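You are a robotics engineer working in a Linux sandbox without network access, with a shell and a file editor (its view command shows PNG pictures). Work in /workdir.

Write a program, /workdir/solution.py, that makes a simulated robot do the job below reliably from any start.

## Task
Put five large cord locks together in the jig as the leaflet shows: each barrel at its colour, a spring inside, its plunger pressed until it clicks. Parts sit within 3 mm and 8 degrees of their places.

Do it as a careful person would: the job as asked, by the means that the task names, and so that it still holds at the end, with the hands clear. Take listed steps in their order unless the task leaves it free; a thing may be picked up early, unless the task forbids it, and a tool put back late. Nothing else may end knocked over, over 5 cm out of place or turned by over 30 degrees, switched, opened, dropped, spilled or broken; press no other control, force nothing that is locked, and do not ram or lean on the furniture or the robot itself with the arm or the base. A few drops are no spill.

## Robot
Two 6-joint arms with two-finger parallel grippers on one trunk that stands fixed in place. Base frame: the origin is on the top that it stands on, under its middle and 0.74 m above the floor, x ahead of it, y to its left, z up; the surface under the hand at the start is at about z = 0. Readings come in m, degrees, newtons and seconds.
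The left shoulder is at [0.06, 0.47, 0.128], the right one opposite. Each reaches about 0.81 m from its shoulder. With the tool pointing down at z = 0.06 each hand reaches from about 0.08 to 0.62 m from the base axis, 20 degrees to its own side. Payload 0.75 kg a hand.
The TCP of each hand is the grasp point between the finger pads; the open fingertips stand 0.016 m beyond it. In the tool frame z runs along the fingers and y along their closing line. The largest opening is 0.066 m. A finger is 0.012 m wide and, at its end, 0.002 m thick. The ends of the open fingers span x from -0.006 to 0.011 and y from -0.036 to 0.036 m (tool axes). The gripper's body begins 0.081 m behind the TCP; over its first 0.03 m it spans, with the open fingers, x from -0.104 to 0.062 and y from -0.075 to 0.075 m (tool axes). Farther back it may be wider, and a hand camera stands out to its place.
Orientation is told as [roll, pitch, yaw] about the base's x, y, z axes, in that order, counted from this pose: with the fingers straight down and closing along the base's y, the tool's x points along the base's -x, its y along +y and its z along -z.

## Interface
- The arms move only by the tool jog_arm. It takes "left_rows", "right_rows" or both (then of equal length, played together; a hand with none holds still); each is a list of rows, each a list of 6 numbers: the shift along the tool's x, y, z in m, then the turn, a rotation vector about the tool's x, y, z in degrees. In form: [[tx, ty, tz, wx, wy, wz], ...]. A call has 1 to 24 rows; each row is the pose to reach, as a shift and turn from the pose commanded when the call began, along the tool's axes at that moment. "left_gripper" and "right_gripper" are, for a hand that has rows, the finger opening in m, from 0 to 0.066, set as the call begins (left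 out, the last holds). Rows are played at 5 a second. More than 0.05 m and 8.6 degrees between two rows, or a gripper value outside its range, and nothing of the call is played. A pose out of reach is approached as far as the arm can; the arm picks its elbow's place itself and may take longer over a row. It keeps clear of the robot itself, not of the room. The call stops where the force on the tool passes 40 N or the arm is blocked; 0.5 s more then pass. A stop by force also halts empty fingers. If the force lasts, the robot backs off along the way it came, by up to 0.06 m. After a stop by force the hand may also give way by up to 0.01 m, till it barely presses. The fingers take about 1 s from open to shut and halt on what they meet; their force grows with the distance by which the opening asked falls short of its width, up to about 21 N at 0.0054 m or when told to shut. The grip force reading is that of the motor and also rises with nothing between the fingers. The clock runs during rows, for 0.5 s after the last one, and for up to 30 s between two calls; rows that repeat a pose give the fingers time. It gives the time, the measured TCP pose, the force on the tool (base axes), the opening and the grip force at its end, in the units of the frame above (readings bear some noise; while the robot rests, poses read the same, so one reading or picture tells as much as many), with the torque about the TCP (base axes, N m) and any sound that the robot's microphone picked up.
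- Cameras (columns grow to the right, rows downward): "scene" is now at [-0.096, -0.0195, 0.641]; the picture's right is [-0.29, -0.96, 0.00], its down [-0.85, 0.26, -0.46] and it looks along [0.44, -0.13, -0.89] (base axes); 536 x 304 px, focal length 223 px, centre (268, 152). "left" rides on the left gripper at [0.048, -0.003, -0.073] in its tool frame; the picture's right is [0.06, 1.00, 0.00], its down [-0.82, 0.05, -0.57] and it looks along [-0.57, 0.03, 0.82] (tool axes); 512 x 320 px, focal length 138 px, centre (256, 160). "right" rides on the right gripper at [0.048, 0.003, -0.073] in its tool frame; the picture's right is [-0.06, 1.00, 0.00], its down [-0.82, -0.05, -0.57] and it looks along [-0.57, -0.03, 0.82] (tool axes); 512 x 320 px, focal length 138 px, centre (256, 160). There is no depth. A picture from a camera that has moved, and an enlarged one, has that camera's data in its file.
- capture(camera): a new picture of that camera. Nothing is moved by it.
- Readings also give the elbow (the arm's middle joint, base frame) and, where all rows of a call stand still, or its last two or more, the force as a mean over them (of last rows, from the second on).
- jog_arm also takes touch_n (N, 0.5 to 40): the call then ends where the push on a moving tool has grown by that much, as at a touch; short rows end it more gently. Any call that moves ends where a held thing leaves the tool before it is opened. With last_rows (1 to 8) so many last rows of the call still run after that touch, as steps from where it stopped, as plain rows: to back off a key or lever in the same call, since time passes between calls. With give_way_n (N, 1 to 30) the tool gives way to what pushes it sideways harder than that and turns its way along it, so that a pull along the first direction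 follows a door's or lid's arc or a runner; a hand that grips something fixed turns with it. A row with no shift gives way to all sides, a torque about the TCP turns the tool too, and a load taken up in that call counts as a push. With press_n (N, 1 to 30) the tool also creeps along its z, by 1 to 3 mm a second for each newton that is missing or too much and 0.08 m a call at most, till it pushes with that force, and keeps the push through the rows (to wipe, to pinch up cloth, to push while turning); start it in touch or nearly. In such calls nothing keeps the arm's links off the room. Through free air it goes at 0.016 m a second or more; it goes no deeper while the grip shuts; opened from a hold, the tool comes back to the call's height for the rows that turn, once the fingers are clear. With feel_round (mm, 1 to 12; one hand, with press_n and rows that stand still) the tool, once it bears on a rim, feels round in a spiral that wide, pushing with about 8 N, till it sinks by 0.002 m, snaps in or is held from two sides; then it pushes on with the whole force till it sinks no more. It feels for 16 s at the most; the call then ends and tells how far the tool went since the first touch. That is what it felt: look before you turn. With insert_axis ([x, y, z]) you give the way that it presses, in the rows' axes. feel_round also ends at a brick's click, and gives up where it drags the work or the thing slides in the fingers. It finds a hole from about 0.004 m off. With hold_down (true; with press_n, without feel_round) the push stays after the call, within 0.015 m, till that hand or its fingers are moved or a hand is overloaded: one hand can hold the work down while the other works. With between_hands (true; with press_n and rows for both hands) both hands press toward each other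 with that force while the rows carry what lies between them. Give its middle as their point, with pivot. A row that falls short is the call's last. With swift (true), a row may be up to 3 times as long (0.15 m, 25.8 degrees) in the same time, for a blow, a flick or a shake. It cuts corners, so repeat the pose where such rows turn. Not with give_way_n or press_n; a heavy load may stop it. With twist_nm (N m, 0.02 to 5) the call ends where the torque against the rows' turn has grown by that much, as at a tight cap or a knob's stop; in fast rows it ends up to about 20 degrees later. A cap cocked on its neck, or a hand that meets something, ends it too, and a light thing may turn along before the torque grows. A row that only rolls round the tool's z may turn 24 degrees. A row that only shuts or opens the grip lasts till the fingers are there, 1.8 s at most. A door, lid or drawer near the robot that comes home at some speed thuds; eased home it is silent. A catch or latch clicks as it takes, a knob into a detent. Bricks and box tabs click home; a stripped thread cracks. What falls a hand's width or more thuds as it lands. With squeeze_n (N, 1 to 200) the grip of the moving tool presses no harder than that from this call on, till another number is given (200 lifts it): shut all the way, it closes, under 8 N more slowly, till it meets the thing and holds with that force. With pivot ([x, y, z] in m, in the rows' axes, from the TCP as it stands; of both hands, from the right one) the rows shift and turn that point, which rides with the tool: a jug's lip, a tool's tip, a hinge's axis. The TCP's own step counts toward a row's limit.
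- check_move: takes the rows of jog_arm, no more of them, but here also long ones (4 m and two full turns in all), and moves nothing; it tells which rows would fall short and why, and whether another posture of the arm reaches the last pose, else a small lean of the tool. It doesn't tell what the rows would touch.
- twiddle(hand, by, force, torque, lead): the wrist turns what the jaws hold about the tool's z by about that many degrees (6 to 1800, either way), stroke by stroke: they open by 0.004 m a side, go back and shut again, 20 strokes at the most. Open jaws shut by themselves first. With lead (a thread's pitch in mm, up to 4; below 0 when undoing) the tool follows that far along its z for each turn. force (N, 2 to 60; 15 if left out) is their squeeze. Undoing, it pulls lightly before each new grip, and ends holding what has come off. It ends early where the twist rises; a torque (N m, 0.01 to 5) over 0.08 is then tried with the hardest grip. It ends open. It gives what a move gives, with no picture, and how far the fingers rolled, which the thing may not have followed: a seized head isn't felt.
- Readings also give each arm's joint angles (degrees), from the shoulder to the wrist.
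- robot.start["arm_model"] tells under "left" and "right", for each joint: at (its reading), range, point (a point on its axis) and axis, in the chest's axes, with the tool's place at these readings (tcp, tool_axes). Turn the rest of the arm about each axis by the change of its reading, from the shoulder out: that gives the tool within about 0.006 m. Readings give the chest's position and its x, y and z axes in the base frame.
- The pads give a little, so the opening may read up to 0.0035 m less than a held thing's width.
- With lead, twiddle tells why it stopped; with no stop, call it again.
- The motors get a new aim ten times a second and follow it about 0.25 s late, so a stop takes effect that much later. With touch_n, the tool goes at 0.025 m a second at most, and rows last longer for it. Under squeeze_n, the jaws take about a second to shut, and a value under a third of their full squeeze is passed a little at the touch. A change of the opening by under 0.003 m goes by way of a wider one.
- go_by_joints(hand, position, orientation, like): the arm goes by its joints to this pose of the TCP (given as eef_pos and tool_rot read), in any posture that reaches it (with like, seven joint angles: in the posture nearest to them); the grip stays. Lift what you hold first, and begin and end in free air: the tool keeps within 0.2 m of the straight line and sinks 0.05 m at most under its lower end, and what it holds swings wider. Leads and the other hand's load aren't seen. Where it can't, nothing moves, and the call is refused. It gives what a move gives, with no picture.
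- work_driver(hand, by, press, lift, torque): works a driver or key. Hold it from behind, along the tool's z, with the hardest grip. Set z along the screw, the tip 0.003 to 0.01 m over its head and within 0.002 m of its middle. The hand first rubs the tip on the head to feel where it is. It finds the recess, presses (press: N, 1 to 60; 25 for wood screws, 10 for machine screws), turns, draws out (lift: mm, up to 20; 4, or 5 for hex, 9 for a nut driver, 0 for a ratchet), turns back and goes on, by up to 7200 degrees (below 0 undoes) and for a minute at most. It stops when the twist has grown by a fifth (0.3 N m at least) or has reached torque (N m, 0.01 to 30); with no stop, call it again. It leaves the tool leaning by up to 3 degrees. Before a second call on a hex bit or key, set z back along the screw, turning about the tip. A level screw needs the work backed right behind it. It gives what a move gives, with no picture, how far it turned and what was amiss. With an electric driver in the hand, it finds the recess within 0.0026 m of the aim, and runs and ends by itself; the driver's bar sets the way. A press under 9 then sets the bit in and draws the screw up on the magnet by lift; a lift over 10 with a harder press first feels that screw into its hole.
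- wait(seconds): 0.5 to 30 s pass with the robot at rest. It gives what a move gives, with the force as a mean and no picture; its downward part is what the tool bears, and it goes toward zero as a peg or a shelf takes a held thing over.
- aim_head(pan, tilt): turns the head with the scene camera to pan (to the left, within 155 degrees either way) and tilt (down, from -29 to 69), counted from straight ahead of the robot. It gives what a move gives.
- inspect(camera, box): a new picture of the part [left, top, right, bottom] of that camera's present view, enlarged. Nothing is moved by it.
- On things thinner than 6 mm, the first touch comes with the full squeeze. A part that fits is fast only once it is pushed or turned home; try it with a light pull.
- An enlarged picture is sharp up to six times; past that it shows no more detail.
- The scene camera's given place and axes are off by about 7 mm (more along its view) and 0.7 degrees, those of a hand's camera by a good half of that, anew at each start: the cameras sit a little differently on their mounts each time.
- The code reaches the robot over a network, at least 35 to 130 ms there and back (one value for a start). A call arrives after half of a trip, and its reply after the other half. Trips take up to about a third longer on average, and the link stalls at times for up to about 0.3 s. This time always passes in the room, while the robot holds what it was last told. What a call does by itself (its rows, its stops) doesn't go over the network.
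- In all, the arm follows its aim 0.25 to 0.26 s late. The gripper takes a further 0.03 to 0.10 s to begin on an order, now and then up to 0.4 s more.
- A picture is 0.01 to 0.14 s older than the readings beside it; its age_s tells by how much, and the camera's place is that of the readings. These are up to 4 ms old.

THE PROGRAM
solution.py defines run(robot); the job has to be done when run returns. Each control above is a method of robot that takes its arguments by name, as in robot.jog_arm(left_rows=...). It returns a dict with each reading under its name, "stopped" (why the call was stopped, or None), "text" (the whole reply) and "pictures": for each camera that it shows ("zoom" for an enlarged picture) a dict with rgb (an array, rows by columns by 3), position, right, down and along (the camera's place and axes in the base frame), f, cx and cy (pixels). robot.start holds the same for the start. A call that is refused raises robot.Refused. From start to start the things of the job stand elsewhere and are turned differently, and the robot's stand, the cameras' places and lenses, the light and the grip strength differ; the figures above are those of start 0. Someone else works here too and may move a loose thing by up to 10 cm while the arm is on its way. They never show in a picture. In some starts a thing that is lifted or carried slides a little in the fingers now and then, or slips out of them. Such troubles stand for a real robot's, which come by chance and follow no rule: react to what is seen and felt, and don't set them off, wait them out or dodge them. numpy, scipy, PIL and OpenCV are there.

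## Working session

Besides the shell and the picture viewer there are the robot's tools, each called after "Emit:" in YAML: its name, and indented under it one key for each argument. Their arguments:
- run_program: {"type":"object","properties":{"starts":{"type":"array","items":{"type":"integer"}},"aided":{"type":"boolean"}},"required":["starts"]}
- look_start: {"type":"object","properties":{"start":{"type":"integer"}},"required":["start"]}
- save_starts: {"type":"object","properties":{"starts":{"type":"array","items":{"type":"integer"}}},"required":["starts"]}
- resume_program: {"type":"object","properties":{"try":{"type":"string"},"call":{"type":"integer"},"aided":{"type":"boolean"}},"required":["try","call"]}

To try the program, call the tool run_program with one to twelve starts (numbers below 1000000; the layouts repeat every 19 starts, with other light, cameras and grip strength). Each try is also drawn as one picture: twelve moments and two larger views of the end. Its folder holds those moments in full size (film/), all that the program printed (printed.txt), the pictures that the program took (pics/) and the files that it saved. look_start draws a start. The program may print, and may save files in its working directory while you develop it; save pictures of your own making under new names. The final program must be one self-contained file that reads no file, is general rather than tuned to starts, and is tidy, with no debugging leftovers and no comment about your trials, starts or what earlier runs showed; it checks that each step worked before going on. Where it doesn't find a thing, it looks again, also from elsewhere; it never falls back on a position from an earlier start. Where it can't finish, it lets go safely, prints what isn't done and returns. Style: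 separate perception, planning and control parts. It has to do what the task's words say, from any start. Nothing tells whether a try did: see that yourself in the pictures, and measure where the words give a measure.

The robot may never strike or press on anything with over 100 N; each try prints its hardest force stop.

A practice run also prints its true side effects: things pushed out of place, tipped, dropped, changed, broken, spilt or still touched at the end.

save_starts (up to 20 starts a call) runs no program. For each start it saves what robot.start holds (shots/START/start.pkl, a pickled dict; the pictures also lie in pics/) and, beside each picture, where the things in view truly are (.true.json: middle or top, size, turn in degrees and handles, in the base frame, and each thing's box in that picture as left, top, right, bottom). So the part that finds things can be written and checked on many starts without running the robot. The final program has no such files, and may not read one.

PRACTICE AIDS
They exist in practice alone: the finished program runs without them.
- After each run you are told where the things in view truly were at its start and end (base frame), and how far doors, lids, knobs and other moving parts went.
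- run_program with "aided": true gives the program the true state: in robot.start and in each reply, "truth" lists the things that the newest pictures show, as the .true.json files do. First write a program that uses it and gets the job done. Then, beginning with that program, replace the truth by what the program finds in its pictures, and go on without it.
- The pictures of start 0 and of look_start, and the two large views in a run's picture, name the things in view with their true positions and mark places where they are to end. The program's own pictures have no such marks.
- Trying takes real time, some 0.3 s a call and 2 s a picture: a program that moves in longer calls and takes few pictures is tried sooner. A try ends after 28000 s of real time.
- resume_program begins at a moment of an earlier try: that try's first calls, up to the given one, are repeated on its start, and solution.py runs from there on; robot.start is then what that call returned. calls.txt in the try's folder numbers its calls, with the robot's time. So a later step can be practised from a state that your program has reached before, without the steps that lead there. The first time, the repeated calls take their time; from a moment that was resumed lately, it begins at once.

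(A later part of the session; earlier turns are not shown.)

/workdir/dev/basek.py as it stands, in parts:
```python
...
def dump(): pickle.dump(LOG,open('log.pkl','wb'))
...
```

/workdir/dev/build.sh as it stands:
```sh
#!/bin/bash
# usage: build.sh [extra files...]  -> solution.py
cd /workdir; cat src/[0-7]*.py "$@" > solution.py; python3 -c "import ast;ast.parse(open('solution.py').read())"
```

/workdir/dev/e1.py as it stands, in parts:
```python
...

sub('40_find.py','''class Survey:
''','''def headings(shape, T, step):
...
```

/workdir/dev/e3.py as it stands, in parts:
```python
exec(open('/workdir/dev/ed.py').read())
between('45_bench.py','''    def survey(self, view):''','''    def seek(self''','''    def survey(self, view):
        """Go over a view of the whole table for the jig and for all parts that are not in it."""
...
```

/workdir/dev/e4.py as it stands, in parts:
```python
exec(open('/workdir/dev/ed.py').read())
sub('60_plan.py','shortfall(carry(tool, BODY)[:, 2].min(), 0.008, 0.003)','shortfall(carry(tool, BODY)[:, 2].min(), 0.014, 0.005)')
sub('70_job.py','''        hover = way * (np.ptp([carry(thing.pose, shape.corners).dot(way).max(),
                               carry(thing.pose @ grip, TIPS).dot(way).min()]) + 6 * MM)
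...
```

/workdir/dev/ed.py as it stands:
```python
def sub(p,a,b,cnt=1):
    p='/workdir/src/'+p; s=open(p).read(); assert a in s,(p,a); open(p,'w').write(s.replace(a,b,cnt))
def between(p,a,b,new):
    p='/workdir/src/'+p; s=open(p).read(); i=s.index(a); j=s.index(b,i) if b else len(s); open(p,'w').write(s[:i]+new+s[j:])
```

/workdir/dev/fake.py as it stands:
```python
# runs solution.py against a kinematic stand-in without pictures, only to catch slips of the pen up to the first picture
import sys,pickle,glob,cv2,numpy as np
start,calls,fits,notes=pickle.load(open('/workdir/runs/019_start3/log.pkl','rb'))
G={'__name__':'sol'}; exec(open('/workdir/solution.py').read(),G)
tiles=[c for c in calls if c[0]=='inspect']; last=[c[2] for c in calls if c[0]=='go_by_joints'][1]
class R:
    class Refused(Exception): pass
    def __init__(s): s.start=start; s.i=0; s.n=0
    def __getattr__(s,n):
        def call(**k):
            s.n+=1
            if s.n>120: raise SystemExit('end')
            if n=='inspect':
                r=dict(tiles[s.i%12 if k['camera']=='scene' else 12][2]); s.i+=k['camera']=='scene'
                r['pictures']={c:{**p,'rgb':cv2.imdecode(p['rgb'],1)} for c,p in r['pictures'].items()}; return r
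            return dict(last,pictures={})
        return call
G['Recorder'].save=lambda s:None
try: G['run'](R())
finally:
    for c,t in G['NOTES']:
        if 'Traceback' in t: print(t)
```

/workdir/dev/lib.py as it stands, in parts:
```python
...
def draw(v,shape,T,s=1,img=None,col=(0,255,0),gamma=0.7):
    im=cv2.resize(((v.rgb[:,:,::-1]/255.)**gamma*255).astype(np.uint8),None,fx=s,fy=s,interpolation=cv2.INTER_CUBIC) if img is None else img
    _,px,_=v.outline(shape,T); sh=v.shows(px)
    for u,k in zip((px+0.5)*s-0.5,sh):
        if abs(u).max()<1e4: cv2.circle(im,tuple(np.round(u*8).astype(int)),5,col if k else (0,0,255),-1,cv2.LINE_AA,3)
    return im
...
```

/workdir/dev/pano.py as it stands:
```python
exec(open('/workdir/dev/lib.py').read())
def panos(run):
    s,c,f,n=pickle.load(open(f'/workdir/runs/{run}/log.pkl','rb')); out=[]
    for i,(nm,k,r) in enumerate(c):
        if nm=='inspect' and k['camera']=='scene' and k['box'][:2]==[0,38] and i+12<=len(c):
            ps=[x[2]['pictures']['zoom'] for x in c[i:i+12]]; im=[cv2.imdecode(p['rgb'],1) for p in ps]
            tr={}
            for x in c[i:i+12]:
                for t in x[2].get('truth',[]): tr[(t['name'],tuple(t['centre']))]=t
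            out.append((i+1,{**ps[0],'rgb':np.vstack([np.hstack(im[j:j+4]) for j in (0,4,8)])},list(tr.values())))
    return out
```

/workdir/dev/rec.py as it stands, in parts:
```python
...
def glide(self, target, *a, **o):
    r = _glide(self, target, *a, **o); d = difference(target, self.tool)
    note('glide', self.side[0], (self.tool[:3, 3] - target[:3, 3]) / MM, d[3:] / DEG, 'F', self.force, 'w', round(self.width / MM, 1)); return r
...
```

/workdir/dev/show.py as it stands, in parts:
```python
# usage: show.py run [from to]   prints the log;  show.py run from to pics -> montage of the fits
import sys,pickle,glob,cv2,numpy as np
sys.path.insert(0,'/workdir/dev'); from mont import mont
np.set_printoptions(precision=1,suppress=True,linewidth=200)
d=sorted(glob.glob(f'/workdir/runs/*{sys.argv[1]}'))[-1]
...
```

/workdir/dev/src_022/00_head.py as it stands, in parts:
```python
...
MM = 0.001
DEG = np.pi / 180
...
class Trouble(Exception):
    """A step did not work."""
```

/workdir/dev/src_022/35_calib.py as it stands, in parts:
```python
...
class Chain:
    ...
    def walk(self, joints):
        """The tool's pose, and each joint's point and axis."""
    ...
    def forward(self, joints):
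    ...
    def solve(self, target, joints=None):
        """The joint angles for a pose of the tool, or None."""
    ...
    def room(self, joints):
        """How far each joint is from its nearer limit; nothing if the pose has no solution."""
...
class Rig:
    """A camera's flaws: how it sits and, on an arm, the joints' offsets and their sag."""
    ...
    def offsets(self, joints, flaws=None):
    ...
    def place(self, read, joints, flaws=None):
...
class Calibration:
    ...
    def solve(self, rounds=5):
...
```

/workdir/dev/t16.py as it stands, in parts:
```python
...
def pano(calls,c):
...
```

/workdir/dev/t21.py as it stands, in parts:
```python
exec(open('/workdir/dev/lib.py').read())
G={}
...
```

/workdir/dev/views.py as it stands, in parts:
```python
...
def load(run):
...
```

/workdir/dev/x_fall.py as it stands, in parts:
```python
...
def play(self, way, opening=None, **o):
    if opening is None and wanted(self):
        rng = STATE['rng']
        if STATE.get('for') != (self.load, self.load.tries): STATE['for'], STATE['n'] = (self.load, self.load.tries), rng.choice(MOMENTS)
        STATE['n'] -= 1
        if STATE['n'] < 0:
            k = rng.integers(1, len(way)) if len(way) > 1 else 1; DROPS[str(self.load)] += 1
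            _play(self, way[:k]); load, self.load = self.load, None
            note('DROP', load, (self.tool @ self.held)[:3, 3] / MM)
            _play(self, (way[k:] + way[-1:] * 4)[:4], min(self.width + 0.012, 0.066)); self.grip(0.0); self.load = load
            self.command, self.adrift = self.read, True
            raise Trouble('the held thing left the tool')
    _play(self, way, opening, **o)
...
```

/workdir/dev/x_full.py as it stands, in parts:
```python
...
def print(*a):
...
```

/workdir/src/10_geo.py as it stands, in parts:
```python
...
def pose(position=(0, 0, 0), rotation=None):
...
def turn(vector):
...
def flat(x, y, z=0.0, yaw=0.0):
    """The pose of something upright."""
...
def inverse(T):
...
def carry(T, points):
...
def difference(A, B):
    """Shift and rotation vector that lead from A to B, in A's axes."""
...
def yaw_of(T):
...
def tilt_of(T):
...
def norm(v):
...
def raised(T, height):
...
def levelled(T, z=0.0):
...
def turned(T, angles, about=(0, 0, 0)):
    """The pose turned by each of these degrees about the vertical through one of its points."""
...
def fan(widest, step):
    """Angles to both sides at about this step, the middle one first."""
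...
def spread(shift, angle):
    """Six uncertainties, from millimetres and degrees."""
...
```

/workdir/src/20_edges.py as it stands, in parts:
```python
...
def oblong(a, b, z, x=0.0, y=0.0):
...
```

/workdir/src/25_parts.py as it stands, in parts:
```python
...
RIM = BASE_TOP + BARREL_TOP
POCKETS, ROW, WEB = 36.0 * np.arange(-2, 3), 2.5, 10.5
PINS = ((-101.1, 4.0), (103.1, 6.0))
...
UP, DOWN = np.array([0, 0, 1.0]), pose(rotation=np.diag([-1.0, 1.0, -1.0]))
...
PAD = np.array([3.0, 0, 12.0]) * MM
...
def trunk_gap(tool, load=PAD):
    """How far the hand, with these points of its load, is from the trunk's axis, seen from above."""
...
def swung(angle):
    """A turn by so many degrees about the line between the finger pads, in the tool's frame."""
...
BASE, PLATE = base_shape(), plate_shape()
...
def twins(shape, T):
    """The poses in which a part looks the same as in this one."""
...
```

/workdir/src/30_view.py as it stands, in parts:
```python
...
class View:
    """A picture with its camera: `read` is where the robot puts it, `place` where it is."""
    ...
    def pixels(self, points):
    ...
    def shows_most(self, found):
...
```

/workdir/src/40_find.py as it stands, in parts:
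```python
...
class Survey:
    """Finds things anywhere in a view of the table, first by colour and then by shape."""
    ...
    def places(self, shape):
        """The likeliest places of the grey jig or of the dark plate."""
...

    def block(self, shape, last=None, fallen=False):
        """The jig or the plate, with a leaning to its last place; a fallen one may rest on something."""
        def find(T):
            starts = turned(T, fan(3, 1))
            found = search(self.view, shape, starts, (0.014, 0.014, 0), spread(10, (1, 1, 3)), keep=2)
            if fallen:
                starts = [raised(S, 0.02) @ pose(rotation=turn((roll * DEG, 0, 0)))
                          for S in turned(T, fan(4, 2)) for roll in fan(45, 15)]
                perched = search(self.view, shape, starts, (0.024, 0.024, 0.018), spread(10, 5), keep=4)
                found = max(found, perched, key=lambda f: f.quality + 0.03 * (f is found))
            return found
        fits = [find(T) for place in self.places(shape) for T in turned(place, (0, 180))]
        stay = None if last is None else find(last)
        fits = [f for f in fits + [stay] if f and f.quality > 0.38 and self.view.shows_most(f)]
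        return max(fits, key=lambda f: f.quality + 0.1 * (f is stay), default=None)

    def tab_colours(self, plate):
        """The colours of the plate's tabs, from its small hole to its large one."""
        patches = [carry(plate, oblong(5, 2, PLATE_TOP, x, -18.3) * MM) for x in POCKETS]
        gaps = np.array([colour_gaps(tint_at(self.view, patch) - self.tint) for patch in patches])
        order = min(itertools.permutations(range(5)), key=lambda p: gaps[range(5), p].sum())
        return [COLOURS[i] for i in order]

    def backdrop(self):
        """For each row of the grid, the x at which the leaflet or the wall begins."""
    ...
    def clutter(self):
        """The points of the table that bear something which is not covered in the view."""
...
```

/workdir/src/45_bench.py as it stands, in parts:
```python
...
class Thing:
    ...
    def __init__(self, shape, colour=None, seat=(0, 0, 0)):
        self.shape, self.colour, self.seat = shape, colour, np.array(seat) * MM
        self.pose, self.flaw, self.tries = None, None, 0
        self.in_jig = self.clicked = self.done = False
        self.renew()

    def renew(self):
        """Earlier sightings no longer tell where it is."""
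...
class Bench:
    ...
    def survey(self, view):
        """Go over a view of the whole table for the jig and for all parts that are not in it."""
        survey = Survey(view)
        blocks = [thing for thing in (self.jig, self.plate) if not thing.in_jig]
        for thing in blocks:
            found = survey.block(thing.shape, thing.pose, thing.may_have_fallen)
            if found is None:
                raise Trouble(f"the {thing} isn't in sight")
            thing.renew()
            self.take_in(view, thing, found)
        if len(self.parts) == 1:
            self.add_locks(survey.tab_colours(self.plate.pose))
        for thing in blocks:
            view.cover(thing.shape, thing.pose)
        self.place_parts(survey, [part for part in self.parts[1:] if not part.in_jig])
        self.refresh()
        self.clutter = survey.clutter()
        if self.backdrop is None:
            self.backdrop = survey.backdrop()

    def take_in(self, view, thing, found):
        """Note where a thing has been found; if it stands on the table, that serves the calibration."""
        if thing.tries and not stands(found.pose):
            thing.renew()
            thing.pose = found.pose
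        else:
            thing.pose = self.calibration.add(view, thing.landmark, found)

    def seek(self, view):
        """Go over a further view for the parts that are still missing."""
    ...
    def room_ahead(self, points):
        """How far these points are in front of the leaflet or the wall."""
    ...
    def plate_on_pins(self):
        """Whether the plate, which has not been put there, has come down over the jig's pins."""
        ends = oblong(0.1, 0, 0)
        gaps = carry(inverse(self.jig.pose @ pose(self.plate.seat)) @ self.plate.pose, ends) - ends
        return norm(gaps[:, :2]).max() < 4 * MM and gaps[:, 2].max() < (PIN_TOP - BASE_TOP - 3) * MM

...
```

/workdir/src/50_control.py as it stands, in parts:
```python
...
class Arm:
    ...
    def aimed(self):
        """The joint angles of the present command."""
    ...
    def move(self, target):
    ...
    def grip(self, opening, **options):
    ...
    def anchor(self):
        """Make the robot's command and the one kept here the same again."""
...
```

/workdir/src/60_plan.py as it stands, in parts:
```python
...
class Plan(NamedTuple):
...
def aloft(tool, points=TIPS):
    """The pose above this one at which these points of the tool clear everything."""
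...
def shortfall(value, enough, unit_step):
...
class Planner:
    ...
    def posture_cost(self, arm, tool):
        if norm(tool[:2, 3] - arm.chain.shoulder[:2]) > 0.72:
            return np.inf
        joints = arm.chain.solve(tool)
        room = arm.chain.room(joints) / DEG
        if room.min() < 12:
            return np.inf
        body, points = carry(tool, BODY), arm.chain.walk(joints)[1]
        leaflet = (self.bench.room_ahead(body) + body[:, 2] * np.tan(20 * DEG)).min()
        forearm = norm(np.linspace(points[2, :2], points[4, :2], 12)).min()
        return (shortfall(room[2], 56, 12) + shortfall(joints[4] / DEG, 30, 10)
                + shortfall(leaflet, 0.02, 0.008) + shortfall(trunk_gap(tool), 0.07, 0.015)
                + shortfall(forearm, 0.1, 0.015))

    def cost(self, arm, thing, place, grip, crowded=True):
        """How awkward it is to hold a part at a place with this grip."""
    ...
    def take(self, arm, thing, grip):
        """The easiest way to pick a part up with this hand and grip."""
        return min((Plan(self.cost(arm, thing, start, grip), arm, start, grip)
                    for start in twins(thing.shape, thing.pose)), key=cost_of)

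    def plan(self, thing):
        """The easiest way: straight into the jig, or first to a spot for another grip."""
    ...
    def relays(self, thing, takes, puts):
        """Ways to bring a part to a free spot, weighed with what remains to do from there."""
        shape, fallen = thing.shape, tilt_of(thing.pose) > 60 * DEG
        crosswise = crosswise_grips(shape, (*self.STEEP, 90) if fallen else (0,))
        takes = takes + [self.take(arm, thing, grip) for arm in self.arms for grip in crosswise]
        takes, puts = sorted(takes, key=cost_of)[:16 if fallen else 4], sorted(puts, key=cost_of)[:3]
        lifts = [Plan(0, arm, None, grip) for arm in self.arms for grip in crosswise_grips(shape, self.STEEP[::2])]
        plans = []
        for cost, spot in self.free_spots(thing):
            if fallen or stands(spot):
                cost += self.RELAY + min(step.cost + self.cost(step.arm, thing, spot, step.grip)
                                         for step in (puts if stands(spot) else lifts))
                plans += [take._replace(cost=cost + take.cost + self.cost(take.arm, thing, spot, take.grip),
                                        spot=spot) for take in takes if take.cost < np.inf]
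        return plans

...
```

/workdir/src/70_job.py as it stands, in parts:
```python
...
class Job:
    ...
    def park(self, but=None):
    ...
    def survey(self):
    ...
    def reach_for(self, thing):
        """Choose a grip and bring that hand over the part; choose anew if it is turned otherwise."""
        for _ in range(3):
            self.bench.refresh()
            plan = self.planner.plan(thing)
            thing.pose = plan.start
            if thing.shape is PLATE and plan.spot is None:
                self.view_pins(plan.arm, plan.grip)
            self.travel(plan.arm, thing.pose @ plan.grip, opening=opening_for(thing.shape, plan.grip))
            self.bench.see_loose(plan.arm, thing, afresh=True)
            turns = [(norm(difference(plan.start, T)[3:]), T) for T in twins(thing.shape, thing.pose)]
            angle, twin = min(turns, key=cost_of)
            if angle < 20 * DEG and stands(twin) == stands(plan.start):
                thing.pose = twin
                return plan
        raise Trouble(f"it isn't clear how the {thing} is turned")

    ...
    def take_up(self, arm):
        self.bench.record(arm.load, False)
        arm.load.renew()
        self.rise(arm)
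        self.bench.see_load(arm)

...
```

View /workdir/runs/024_start76/film.png

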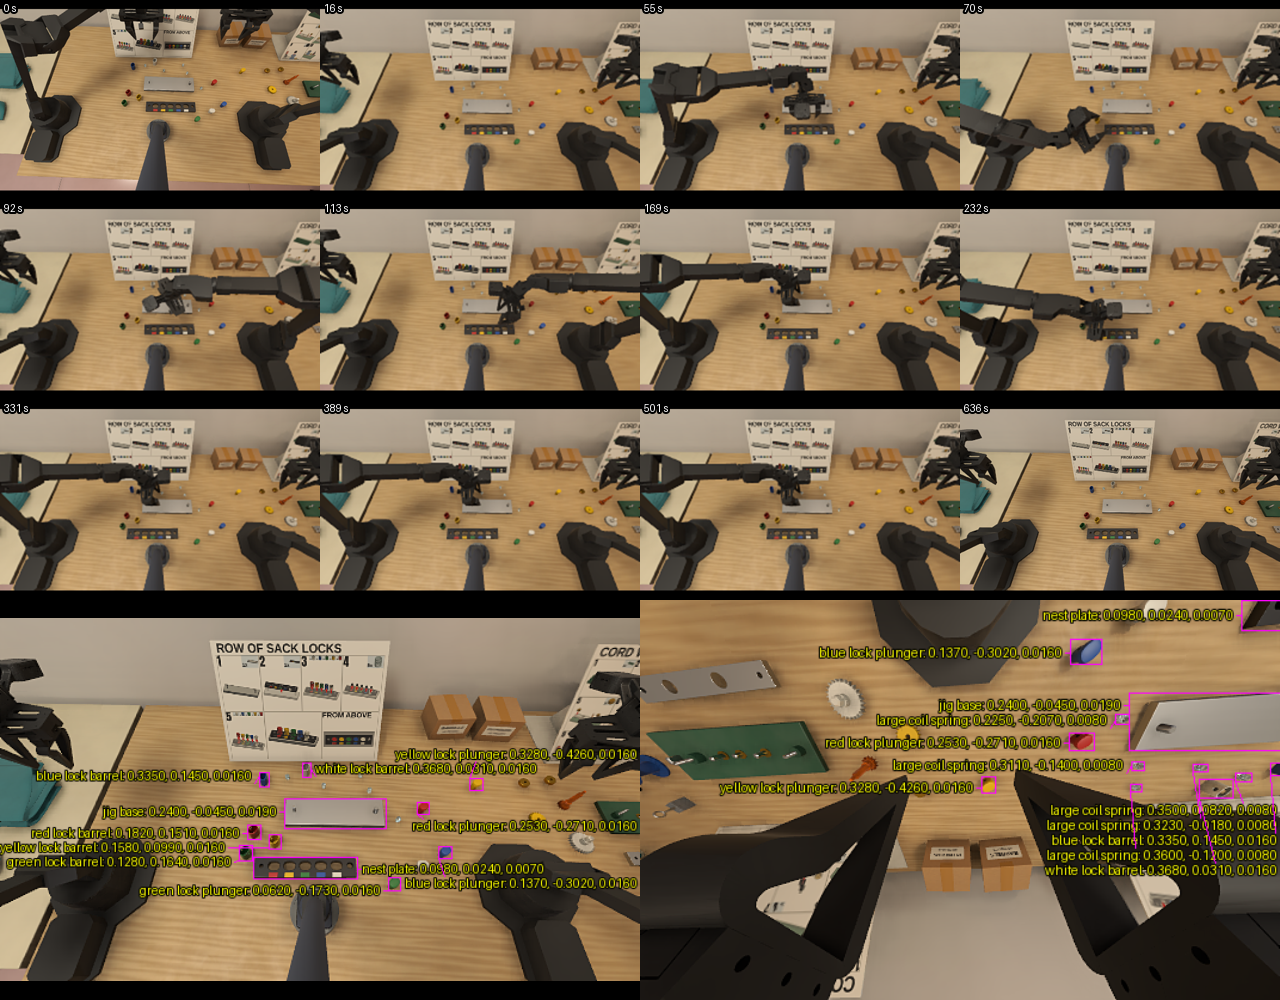

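```bash
cd /workdir; cat > dev/x_trunk.py <<'E'
def assemble(self):
    rng = np.random.default_rng(1); out = []
    self.park(); self.bench.backdrop = np.ones(Survey.GRID.shape[0])
    for arm in self.arms:
        arm.move(flat(0.25, 0, 0.12) @ DOWN); arm.anchor(); n = 0
        while n < 300:
            r, a = rng.uniform(0.06, 0.16), rng.uniform(-100, 100) * DEG
            T = flat(r * np.cos(a), r * np.sin(a), rng.choice([0.007, 0.024]), rng.uniform(-np.pi, np.pi)) @ DOWN @ pose(-PAD) @ swung(rng.uniform(-30, 30))
            j = arm.chain.solve(T)
            if j is None or arm.chain.room(j).min() < 10 * DEG or not -0.0 < trunk_gap(T) < 0.085 or j[4] < 10 * DEG: continue
            far = pose((0.25 - T[0, 3], -T[1, 3] * 0.0, 0)) @ aloft(T); jf = arm.chain.solve(far, j)
            if jf is None: continue
            j0 = arm.aimed(); way = [arm.chain.forward(j0 + s * (jf - j0)) for s in np.linspace(0.2, 1, 5)] + [aloft(T), T]
            rows = [(difference(arm.command, P) / (1, 1, 1, DEG, DEG, DEG)).round(5).tolist() for P in way]
            try: t = self.robot.check_move(**{arm.side + '_rows': rows})['text']
            except Trouble as e: t = str(e)
            out.append((arm.side, T, j, arm.chain.walk(j)[1], t)); n += 1
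        self.out = [arm]; self.park()
    pickle.dump(out, open('trunk.pkl', 'wb'))
Job.assemble = assemble
E
dev/build.sh dev/rec.py dev/x_trunk.py dev/x_full.py
```

```text
(no output)
```

Emit:
run_program:
  starts: [0]
  aided: true

```text
start 0: the program ran to its end; ended at 118 s after 612 calls; force stops 0; side effects: none; picture: runs/025_start0/film.png
truly, at the start (base frame, m): jig base middle [0.24, -0.045, 0.019], turned -90.0 degrees; nest plate middle [0.12, -0.054, 0.007], turned -89.0 degrees; red lock barrel middle [0.182, 0.151, 0.016], turned 144.0 degrees; large coil spring middle [0.35, 0.082, 0.008], turned -84.0 degrees; yellow lock barrel middle [0.158, 0.099, 0.016], turned 151.0 degrees; large coil spring middle [0.323, -0.018, 0.008], turned -85.0 degrees; green lock barrel middle [0.128, 0.164, 0.016], turned -31.0 degrees; large coil spring middle [0.311, -0.14, 0.008], turned -177.0 degrees; blue lock barrel middle [0.335, 0.145, 0.016], turned 176.0 degrees; large coil spring middle [0.36, -0.12, 0.008], turned 12.0 degrees; white lock barrel middle [0.368, 0.031, 0.016], turned -17.0 degrees; large coil spring middle [0.225, -0.207, 0.008], turned -74.0 degrees; red lock plunger middle [0.253, -0.271, 0.016], turned -54.0 degrees; yellow lock plunger middle [0.328, -0.426, 0.016], turned -58.0 degrees; green lock plunger middle [0.062, -0.173, 0.016], turned -48.0 degrees; blue lock plunger middle [0.137, -0.302, 0.016], turned -51.0 degrees
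truly, at the end (base frame, m): jig base middle [0.24, -0.045, 0.019], turned -90.0 degrees; nest plate middle [0.12, -0.054, 0.007], turned -89.0 degrees; red lock barrel middle [0.182, 0.151, 0.016], turned 144.0 degrees; large coil spring middle [0.35, 0.082, 0.008], turned -84.0 degrees; yellow lock barrel middle [0.158, 0.099, 0.016], turned 151.0 degrees; large coil spring middle [0.323, -0.018, 0.008], turned -85.0 degrees; green lock barrel middle [0.128, 0.164, 0.016], turned -31.0 degrees; large coil spring middle [0.311, -0.14, 0.008], turned -177.0 degrees; blue lock barrel middle [0.335, 0.145, 0.016], turned 176.0 degrees; white lock barrel middle [0.368, 0.031, 0.016], turned -17.0 degrees; large coil spring middle [0.225, -0.207, 0.008], turned -74.0 degrees; red lock plunger middle [0.253, -0.271, 0.016], turned -54.0 degrees; yellow lock plunger middle [0.328, -0.426, 0.016], turned -58.0 degrees; green lock plunger middle [0.062, -0.173, 0.016], turned -48.0 degrees; blue lock plunger middle [0.137, -0.302, 0.016], turned -51.0 degrees; white lock plunger middle [0.102, -0.243, 0.016], turned 85.0 degrees
Not done: nest plate, the five locks.
```

```bash
cd /workdir; cat > dev/t22.py <<'E'
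exec(open('/workdir/dev/lib.py').read())
import collections,re
D=pickle.load(open('/workdir/runs/025_start0/trunk.pkl','rb'))
print(collections.Counter(re.sub(r'[\d.]+','N',t)[:150] for *_,t in D).most_common(5))
bad=np.array(['body' in t for *_,t in D]); g=np.array([trunk_gap(T) for _,T,*_ in D])
fore=np.array([norm(np.linspace(P[2,:2],P[4,:2],12)).min() for *_,P,_ in D])
for lo in np.arange(0,0.085,0.01):
    k=(g>=lo)&(g<lo+0.01); print('%.2f'%lo,k.sum(),bad[k].sum(), 'with forearm>0.08:',(k&(fore>0.08)).sum(),(bad&k&(fore>0.08)).sum())
for lo in np.arange(0,0.14,0.015):
    k=(fore>=lo)&(fore<lo+0.015)&(g>0.05); print('fore %.3f'%lo,k.sum(),bad[k].sum())
for i in np.where(bad&(g>0.035)&(fore>0.075))[0][:25]:
    T=D[i][1]; print(D[i][0],'%.3f %.3f'%(g[i],fore[i]),'axis in tool',carry(inverse(T),np.array([0,0,0.06]))/MM,'z',round(T[2,3]/MM),'lean',round(tilt_of(T@DOWN)/DEG),re.findall(r'row \d|short by [\d.]+',D[i][4]))
E
python3 dev/t22.py
```

```text
[('every row is in reach', 334), ("right hand would fall short: row N (row N: the arm would meet the robot's body; short by N m and N degrees; no clear posture reaches the last pose fro", 62), ("left hand would fall short: row N (row N: the arm would meet the robot's body; short by N m and N degrees; no clear posture reaches the last pose from", 55), ('left hand would fall short: row N, N, N (row N: joint N at its end (N is at the shoulder); short by N m and N degrees; another posture of the arm reac', 28), ('right hand would fall short: row N, N, N (row N: joint N at its end (N is at the shoulder); short by N m and N degrees; another posture of the arm rea', 26)]
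0.00 89 57 with forearm>0.08: 47 30
0.01 87 42 with forearm>0.08: 63 32
0.02 96 34 with forearm>0.08: 85 31
0.03 74 5 with forearm>0.08: 67 2
0.04 77 0 with forearm>0.08: 75 0
0.05 50 0 with forearm>0.08: 49 0
0.06 54 0 with forearm>0.08: 54 0
0.07 49 0 with forearm>0.08: 49 0
0.08 24 0 with forearm>0.08: 24 0
fore 0.000 0 0
fore 0.015 0 0
fore 0.030 0 0
fore 0.045 0 0
fore 0.060 0 0
fore 0.075 2 0
fore 0.090 1 0
fore 0.105 7 0
fore 0.120 20 0
fore 0.135 36 0
```

```bash
cd /workdir; cat > dev/t23.py <<'E'
exec(open('/workdir/dev/pano.py').read())
c,p,tr=panos(sys.argv[1])[int(sys.argv[2])]; v=View(p,Rig()); S=Survey(v)
_s=search
def search(view,shape,starts,*a,**k):
    f=_s(view,shape,starts,*a,**k); print(shape.name,len(starts),f.pose[:3,3]/MM,round(yaw_of(f.pose)/DEG),round(tilt_of(f.pose)/DEG),'%.2f'%f.quality); return f
print([(t['centre'],t['yaw'],t['tilt']) for t in tr if t['name'] in('jig base','nest plate')])
print([(T[:2,3]/MM,round(yaw_of(T)/DEG)) for T in S.places(PLATE)])
b=S.block(BASE); im=draw(v,BASE,b.pose)
p=S.block(PLATE,None,True); im=draw(v,PLATE,p.pose,img=im,col=(255,0,255))
c=v.pixels(np.array([0.3,0,0])).astype(int); cv2.imwrite('/workdir/dev/m.png',im[max(c[1]-280,0):c[1]+170,c[0]-350:c[0]+350])
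E
python3 dev/t23.py 024_start72 1
```

```text
[([0.29, 0.005, 0.019], -90.0, 0), ([0.281, 0.005, 0.039], -91.0, 40)]
[(array([544., -72.]), 88), (array([548.,  -8.]), 84), (array([276.,  12.]), 88), (array([ 556., -332.]), 84), (array([ 548., -380.]), 88)]
base 7 [297.09   9.37  -2.27] 90 1 0.62
base 7 [299.51  11.33  -9.75] -91 0 0.66
base 7 [505.58  85.94   4.35] 91 1 0.59
base 7 [499.52  86.55  10.35] -90 0 0.59
base 7 [509.64 -76.99   0.7 ] 92 0 0.49
base 7 [506.57 -74.8    8.48] -91 3 0.50
base 7 [ 110.59 -545.73   -4.6 ] 71 1 0.24
base 7 [ 107.77 -557.62   -7.65] -110 1 0.25
base 7 [127.06 516.08  -6.94] 108 0 0.25
base 7 [124.27 518.08  -3.79] -72 0 0.25
nest plate 7 [563.55 -66.51  -9.69] 87 0 0.44
nest plate 35 [518.95 -68.68  11.38] 91 47 0.59
nest plate 7 [552.23 -84.63   0.14] -92 0 0.42
nest plate 35 [522.2  -69.27  11.04] -93 45 0.56
nest plate 7 [544.27 -11.62  10.35] 83 1 0.44
nest plate 35 [538.86  -6.75   3.13] 84 44 0.57
nest plate 7 [548.65 -11.59   7.56] -98 0 0.42
nest plate 35 [538.46  -6.75   3.54] -95 44 0.58
nest plate 7 [279.77   8.75  13.14] 90 1 0.46
nest plate 35 [295.26  11.32  24.82] 89 30 0.53
nest plate 7 [271.68  15.27   2.51] -92 1 0.40
nest plate 35 [297.25  11.24  24.77] -91 37 0.81
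nest plate 7 [ 553.13 -323.08    0.62] 82 0 0.33
nest plate 35 [ 527.3  -352.65   25.43] 86 47 0.39
nest plate 7 [ 549.39 -322.91   -0.46] -96 1 0.31
nest plate 35 [ 529.2  -353.52   23.8 ] -90 48 0.39
nest plate 7 [ 551.7  -382.58    2.53] 88 1 0.32
nest plate 35 [ 516.87 -405.41   35.17] 87 46 0.46
nest plate 7 [ 542.87 -385.52   -0.55] -90 1 0.31
nest plate 35 [ 519.06 -403.51   33.24] -91 47 0.46
```

View /workdir/dev/m.png

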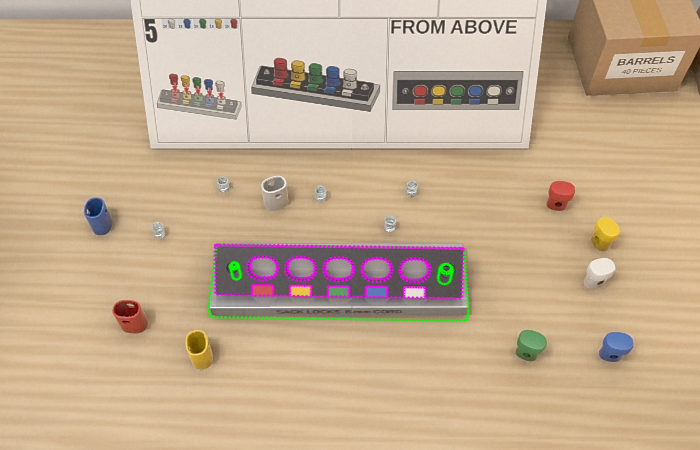

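```bash
cd /workdir; cat > dev/e5.py <<'E'
exec(open('/workdir/dev/ed.py').read())
between('40_find.py','''    def block(self''','''    def tab_colours''','''    def blocks(self, shape, last, fallen):
        """Fits of the jig or the plate, also at its last place. A fallen one may lean on something."""
        places = [T for place in self.places(shape) for T in turned(place, (0, 180))]
        fits = []
        for T in places + [levelled(last)] if last is not None else places:
            fits.append(search(self.view, shape, turned(T, fan(3, 1)), (0.014, 0.014, 0),
                               spread(10, (1, 1, 3)), keep=2))
            for roll in fan(48, 12) if fallen else ():
                perched = raised(T, 0.02) @ pose(rotation=turn((roll * DEG, 0, 0)))
                fits.append(search(self.view, shape, turned(perched, fan(4, 2)), (0.024, 0.024, 0.018),
                                   spread(10, 5), keep=1))
        return [f for f in fits if f.quality > 0.38 and self.view.shows_most(f)]

''')
between('45_bench.py','''        blocks = [thing''','''        if len(self.parts) == 1''','''        if self.backdrop is None:
            self.backdrop = survey.backdrop()
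        blocks = [thing for thing in (self.jig, self.plate) if not thing.in_jig]
        for thing in blocks:
            self.place_block(survey, thing)
''')
sub('45_bench.py','''        self.clutter = survey.clutter()
        if self.backdrop is None:
            self.backdrop = survey.backdrop()
''','''        self.clutter = survey.clutter()

    def place_block(self, survey, thing):
        """Take the best fit of the jig or the plate, wary of the leaflet's drawings."""
        def merit(found):
            stayed = thing.pose is not None and (abs(difference(thing.pose, found.pose)) < spread(10, 5)).all()
            return found.quality + 0.1 * stayed - 0.15 * (self.room_ahead(found.pose[:3, 3]) < 0)
        finds = survey.blocks(thing.shape, thing.pose, thing.may_have_fallen)
        if not finds:
            raise Trouble(f"the {thing} isn't in sight")
        thing.renew()
        self.take_in(survey.view, thing, max(finds, key=merit))
''')
sub('45_bench.py','''        ends = oblong(0.1, 0, 0)
        gaps = carry(inverse(self.jig.pose @ pose(self.plate.seat)) @ self.plate.pose, ends) - ends
''','''        corners = oblong(0.1, 0.02, 0)
        gaps = carry(inverse(self.jig.pose @ pose(self.plate.seat)) @ self.plate.pose, corners) - corners
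''')
sub('60_plan.py','''        forearm = norm(np.linspace(points[2, :2], points[4, :2], 12)).min()
        return (shortfall(room[2], 56, 12) + shortfall(joints[4] / DEG, 30, 10)
                + shortfall(leaflet, 0.02, 0.008) + shortfall(trunk_gap(tool), 0.07, 0.015)
                + shortfall(forearm, 0.1, 0.015))
''','''        forearm = norm(np.linspace(points[2, :2], points[4, :2], 12)).min()
        trunk = min(trunk_gap(tool), trunk_gap(arm.chain.forward(joints - arm.rig.offsets(joints))))
        return (shortfall(room[2], 56, 12) + shortfall(joints[4] / DEG, 30, 10)
                + shortfall(leaflet, 0.02, 0.008) + shortfall(forearm, 0.1, 0.015)
                + shortfall(trunk, 0.07, 0.015) + shortfall(trunk, 0.045, 0.003))
''')
sub('60_plan.py','(*self.STEEP, 90) if fallen else (0,)','(*self.STEEP, 90) if fallen else fan(20, 10)')
sub('60_plan.py','''        return min((Plan(self.cost(arm, thing, start, grip), arm, start, grip)
                    for start in twins(thing.shape, thing.pose)), key=cost_of)
''','''        def cost(start):
            again = sum(hand is arm and (abs(difference(tool, start @ grip)) < spread(15, 15)).all()
                        for hand, tool in thing.misses)
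            return self.cost(arm, thing, start, grip) + self.RELAY * again ** 2
        return min((Plan(cost(start), arm, start, grip) for start in twins(thing.shape, thing.pose)),
                   key=cost_of)
''')
sub('60_plan.py','"""The easiest way to pick a part up with this hand and grip."""','"""The easiest way to pick a part up with this hand and grip, unlike those that have failed."""')
sub('45_bench.py','self.pose, self.flaw, self.tries = None, None, 0','self.pose, self.flaw, self.tries, self.misses = None, None, 0, []')
sub('70_job.py','''            thing.pose = plan.start
''','''            thing.pose = plan.start
            thing.misses.append((plan.arm, plan.start @ plan.grip))
''')
sub('70_job.py','''        arm.load.renew()
''','''        arm.load.renew()
        arm.load.misses.clear()
''')
E
python3 dev/e5.py; python3 dev/fall.py 024 75 | tail -3; python3 dev/show.py 024_start75 154 200 | cut -c1-150 | head -50
```

```text
   135 SURVEY nest plate (([216.3, -12. , 0.]), ([0., 0., 0.]), -67)  TRUE [([0.214, -0.012, 0.007], -66.0, 0)]
   135 PLAN nest plate right cost 0.0 lean 0 at [216.3 -12.] 
   154 DROP nest plate [339.6 -44.7 49.8] 
154 DROP nest plate [339.6 -44.7 49.8]
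156 PRINT Again: the held thing left the tool.
158 glide r [-10. 3.9 -0.9] [0.9 -0.3 -0.6] F [-4.1 -6.1 -1.] w 0.0
160 glide r [-9.9 1.3 -2.6] [1.4 -1.1 -0.3] F [0.5 0.2 -4.5] w 59.2
177 SURVEY nest plate (array([338.8, -45.9, 35.3]), array([24.7, 0.2, -0.]), -90)
177 PLAN nest plate right cost 4.7 lean 0 at [338.8 -45.9] ('spot', array([180., -0.]))
179 land r [-1.4 -0.6 -5.5] [-0.7 -0.1 -0.3] q [66. 27. 80. -20. 66. -107.]
180 fit nest plate 0.75 [0.3 0.4 -1.6 0.1 -0.2 -0.]
181 land r [-0.8 0.7 1.] [0.3 -0. 0.1] q [66. 28. 84. -21. 60. -103.]
182 land r [0.4 0. 0.9] [0.1 -0.1 0.] q [66. 28. 84. -21. 60. -103.]
183 fit nest plate 0.73 [-0.2 -0. -0. -0.2 0. 0.]
184 glide r [-1.2 -0.5 -0.2] [-0.3 -0.2 -0.1] F [-2.1 -1.9 2.2] w 23.5
185 glide r [0.4 -0.5 -0.1] [-0. -0.1 0.1] F [-1.7 -1.9 3.4] w 23.5
186 glide r [-0. 1.5 1.9] [0.5 0.1 0.1] F [0.1 2.4 4.1] w 23.5
187 glide r [-0.3 0.1 -0.5] [0.1 -0. -0.] F [0.2 2. 3.4] w 23.5
189 PRINT Again: the fingers missed the nest plate.
191 glide r [-2.1 -2.8 -0.9] [-1. -0.3 -0.1] F [-0.1 0.8 -3.4] w 23.5
```

```bash
cd /workdir; python3 - <<'E'
import pickle,glob
for d in sorted(glob.glob('/workdir/runs/024*/log.pkl')):
    s,c,F,n=pickle.load(open(d,'rb'))
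    for i,x in enumerate(c):
        for side in('left','right'):
            if x[1].get(side+'_gripper')==0.0 and abs([y for y in c[:i] if side+'_grip_width' in y[2]][-1][2][side+'_grip_width']-0.0235)<0.002:
                print(d[14:26],i+1,x[2][side+'_grip_width'],x[2][side+'_gripper_force'],x[2][side+'_wrist_force'],[round(f['q'],2) for f in F if i<f['call']<i+7])
E
python3 dev/show.py 024_start75 180 184 pics; python3 dev/show.py 024_start74 97 120 | cut -c1-130
```

```text
024_start71/ 112 0.0124 27.6 [-0.4, -0.1, 6.8] [np.float64(0.79), np.float64(0.81)]
024_start71/ 176 0.0122 28.1 [-1.0, 1.7, 5.1] [np.float64(0.79), np.float64(0.84)]
024_start74/ 107 0.0121 32.5 [-0.8, 0.0, 6.4] [np.float64(0.87), np.float64(0.87)]
024_start74/ 169 0.0115 32.6 [-2.4, 4.7, 4.9] [np.float64(0.89), np.float64(0.87)]
024_start74/ 233 0.0118 33.3 [-1.2, 0.3, 6.8] [np.float64(0.86), np.float64(0.88)]
024_start75/ 188 0.0126 33.4 [0.5, 3.8, 4.4] []
97 SURVEY nest plate (array([282.2, 54.5, 14.2]), array([32.4, -0.8, 0.2]), -90)
97 PLAN nest plate left cost 5.2 lean 0 at [282.2 54.5] ('spot', array([180., -0.]))
99 land l [-1.4 0.7 -1.6] [0.3 -0. 0.1] q [75. 15. 100. -34. 59. -86.]
100 fit nest plate 0.67 [-0.4 -2.2 -3.5 -7.2 0.8 0.2]
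101 land l [0.3 -1.3 -1.1] [0.1 -0. 0.1] q [72. 21. 102. -28. 52. -88.]
102 land l [0.1 -0.6 0.5] [0.1 0.2 -0.] q [72. 21. 102. -28. 52. -88.]
103 fit nest plate 0.69 [-0.3 0.1 0.2 -0.1 -0. -0.]
104 glide l [-1.7 0.5 0.1] [-0.2 -0.3 0.1] F [0.4 -1.9 3.4] w 23.6
105 glide l [-0.9 -0.4 -0.4] [-0. -0. 0.] F [-0.3 -1.4 3.5] w 23.6
106 glide l [0.5 1.4 -1.] [0.1 -0.1 -0.1] F [0.5 -1.9 3.9] w 23.6
108 glide l [0. 2.2 -0.8] [0.8 -0. -0.1] F [1. -0.8 -6.8] w 11.8
109 fit nest plate 0.87 [-0.5 -3. 0.4 -0.5 -0.4 -0.8]
109 held [-0. 18.1 13.6] [0.3 -0.5]
111 land l [-0.1 0.8 -6.6] [-0.7 -0.3 0.] q [74. 31. 69. 3. 79. 107.]
112 fit nest plate 0.87 [-0.1 0.1 -0.2 0.7 0.2 0.1]
112 held [-0. 18. 13.8] [-0.3 -0.3]
113 land l [-1.3 0.5 2.9] [0.1 -0.1 -0.] q [75. 35. 77. 2. 67. 108.]
114 glide l [0.6 0.2 0.3] [-0. 0. 0.] F [0.1 -2.2 1.2] w 11.8
115 glide l [-0.3 0.4 -0.] [-0.2 0. 0.] F [-0.4 1.1 2.5] w 11.8
116 glide l [-0. -0.1 3.3] [0. -0. 0.] F [-1.4 4.7 8.3] w 11.8
117 glide l [0.1 0. 0.1] [0. -0. -0.] F [-1.5 6. 1.7] w 11.8
119 glide l [-0.2 2.4 -1.4] [-1.1 -0.3 0.] F [-0.4 -1.5 -3.6] w 23.9
119 PLAN nest plate left cost 0.0 lean 0 at [179.1 1.1]
120 land l [-1.4 0. -6.4] [-0.3 -0.9 0.2] q [59. 39. 56. 2. 85. 150.]
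```

View /workdir/dev/m.png

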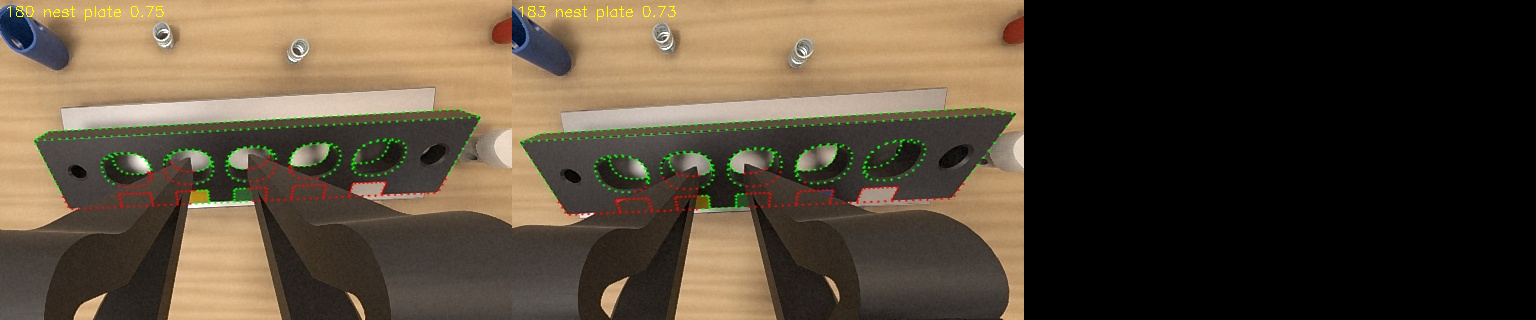

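```bash
cd /workdir; sed -i 's/2.5, 10.5$/2.5, 13.0/' src/25_parts.py; grep -n "WEB =" src/25_parts.py
python3 - <<'E'
p='/workdir/dev/x_fall.py'; s=open(p).read()
s=s.replace("min(self.width + 0.012, 0.066)); self.grip(0.0)","min(self.width + 0.012, 0.066)); self.glide(raised(self.tool, 0.025)); self.grip(0.0)")
s=s.replace("            self.command, self.adrift = self.read, True\n","")
open(p,'w').write(s)
E
cat > dev/c_mix.py <<'E'
WHICH, LAST, SEED = (0, 1, 4, 6, 9, 11, 14), 15, 1
MOMENTS = (1,)
def HOW_MANY(t): return 1
E
dev/build.sh dev/rec.py dev/x_fall.py dev/c_mix.py dev/x_full.py; python3 dev/fake.py 2>&1 | tail -3
```

```text
7:POCKETS, ROW, WEB = 36.0 * np.arange(-2, 3), 2.5, 13.0
Again: the base isn't where it was.
Again: the base isn't where it was.
end
```

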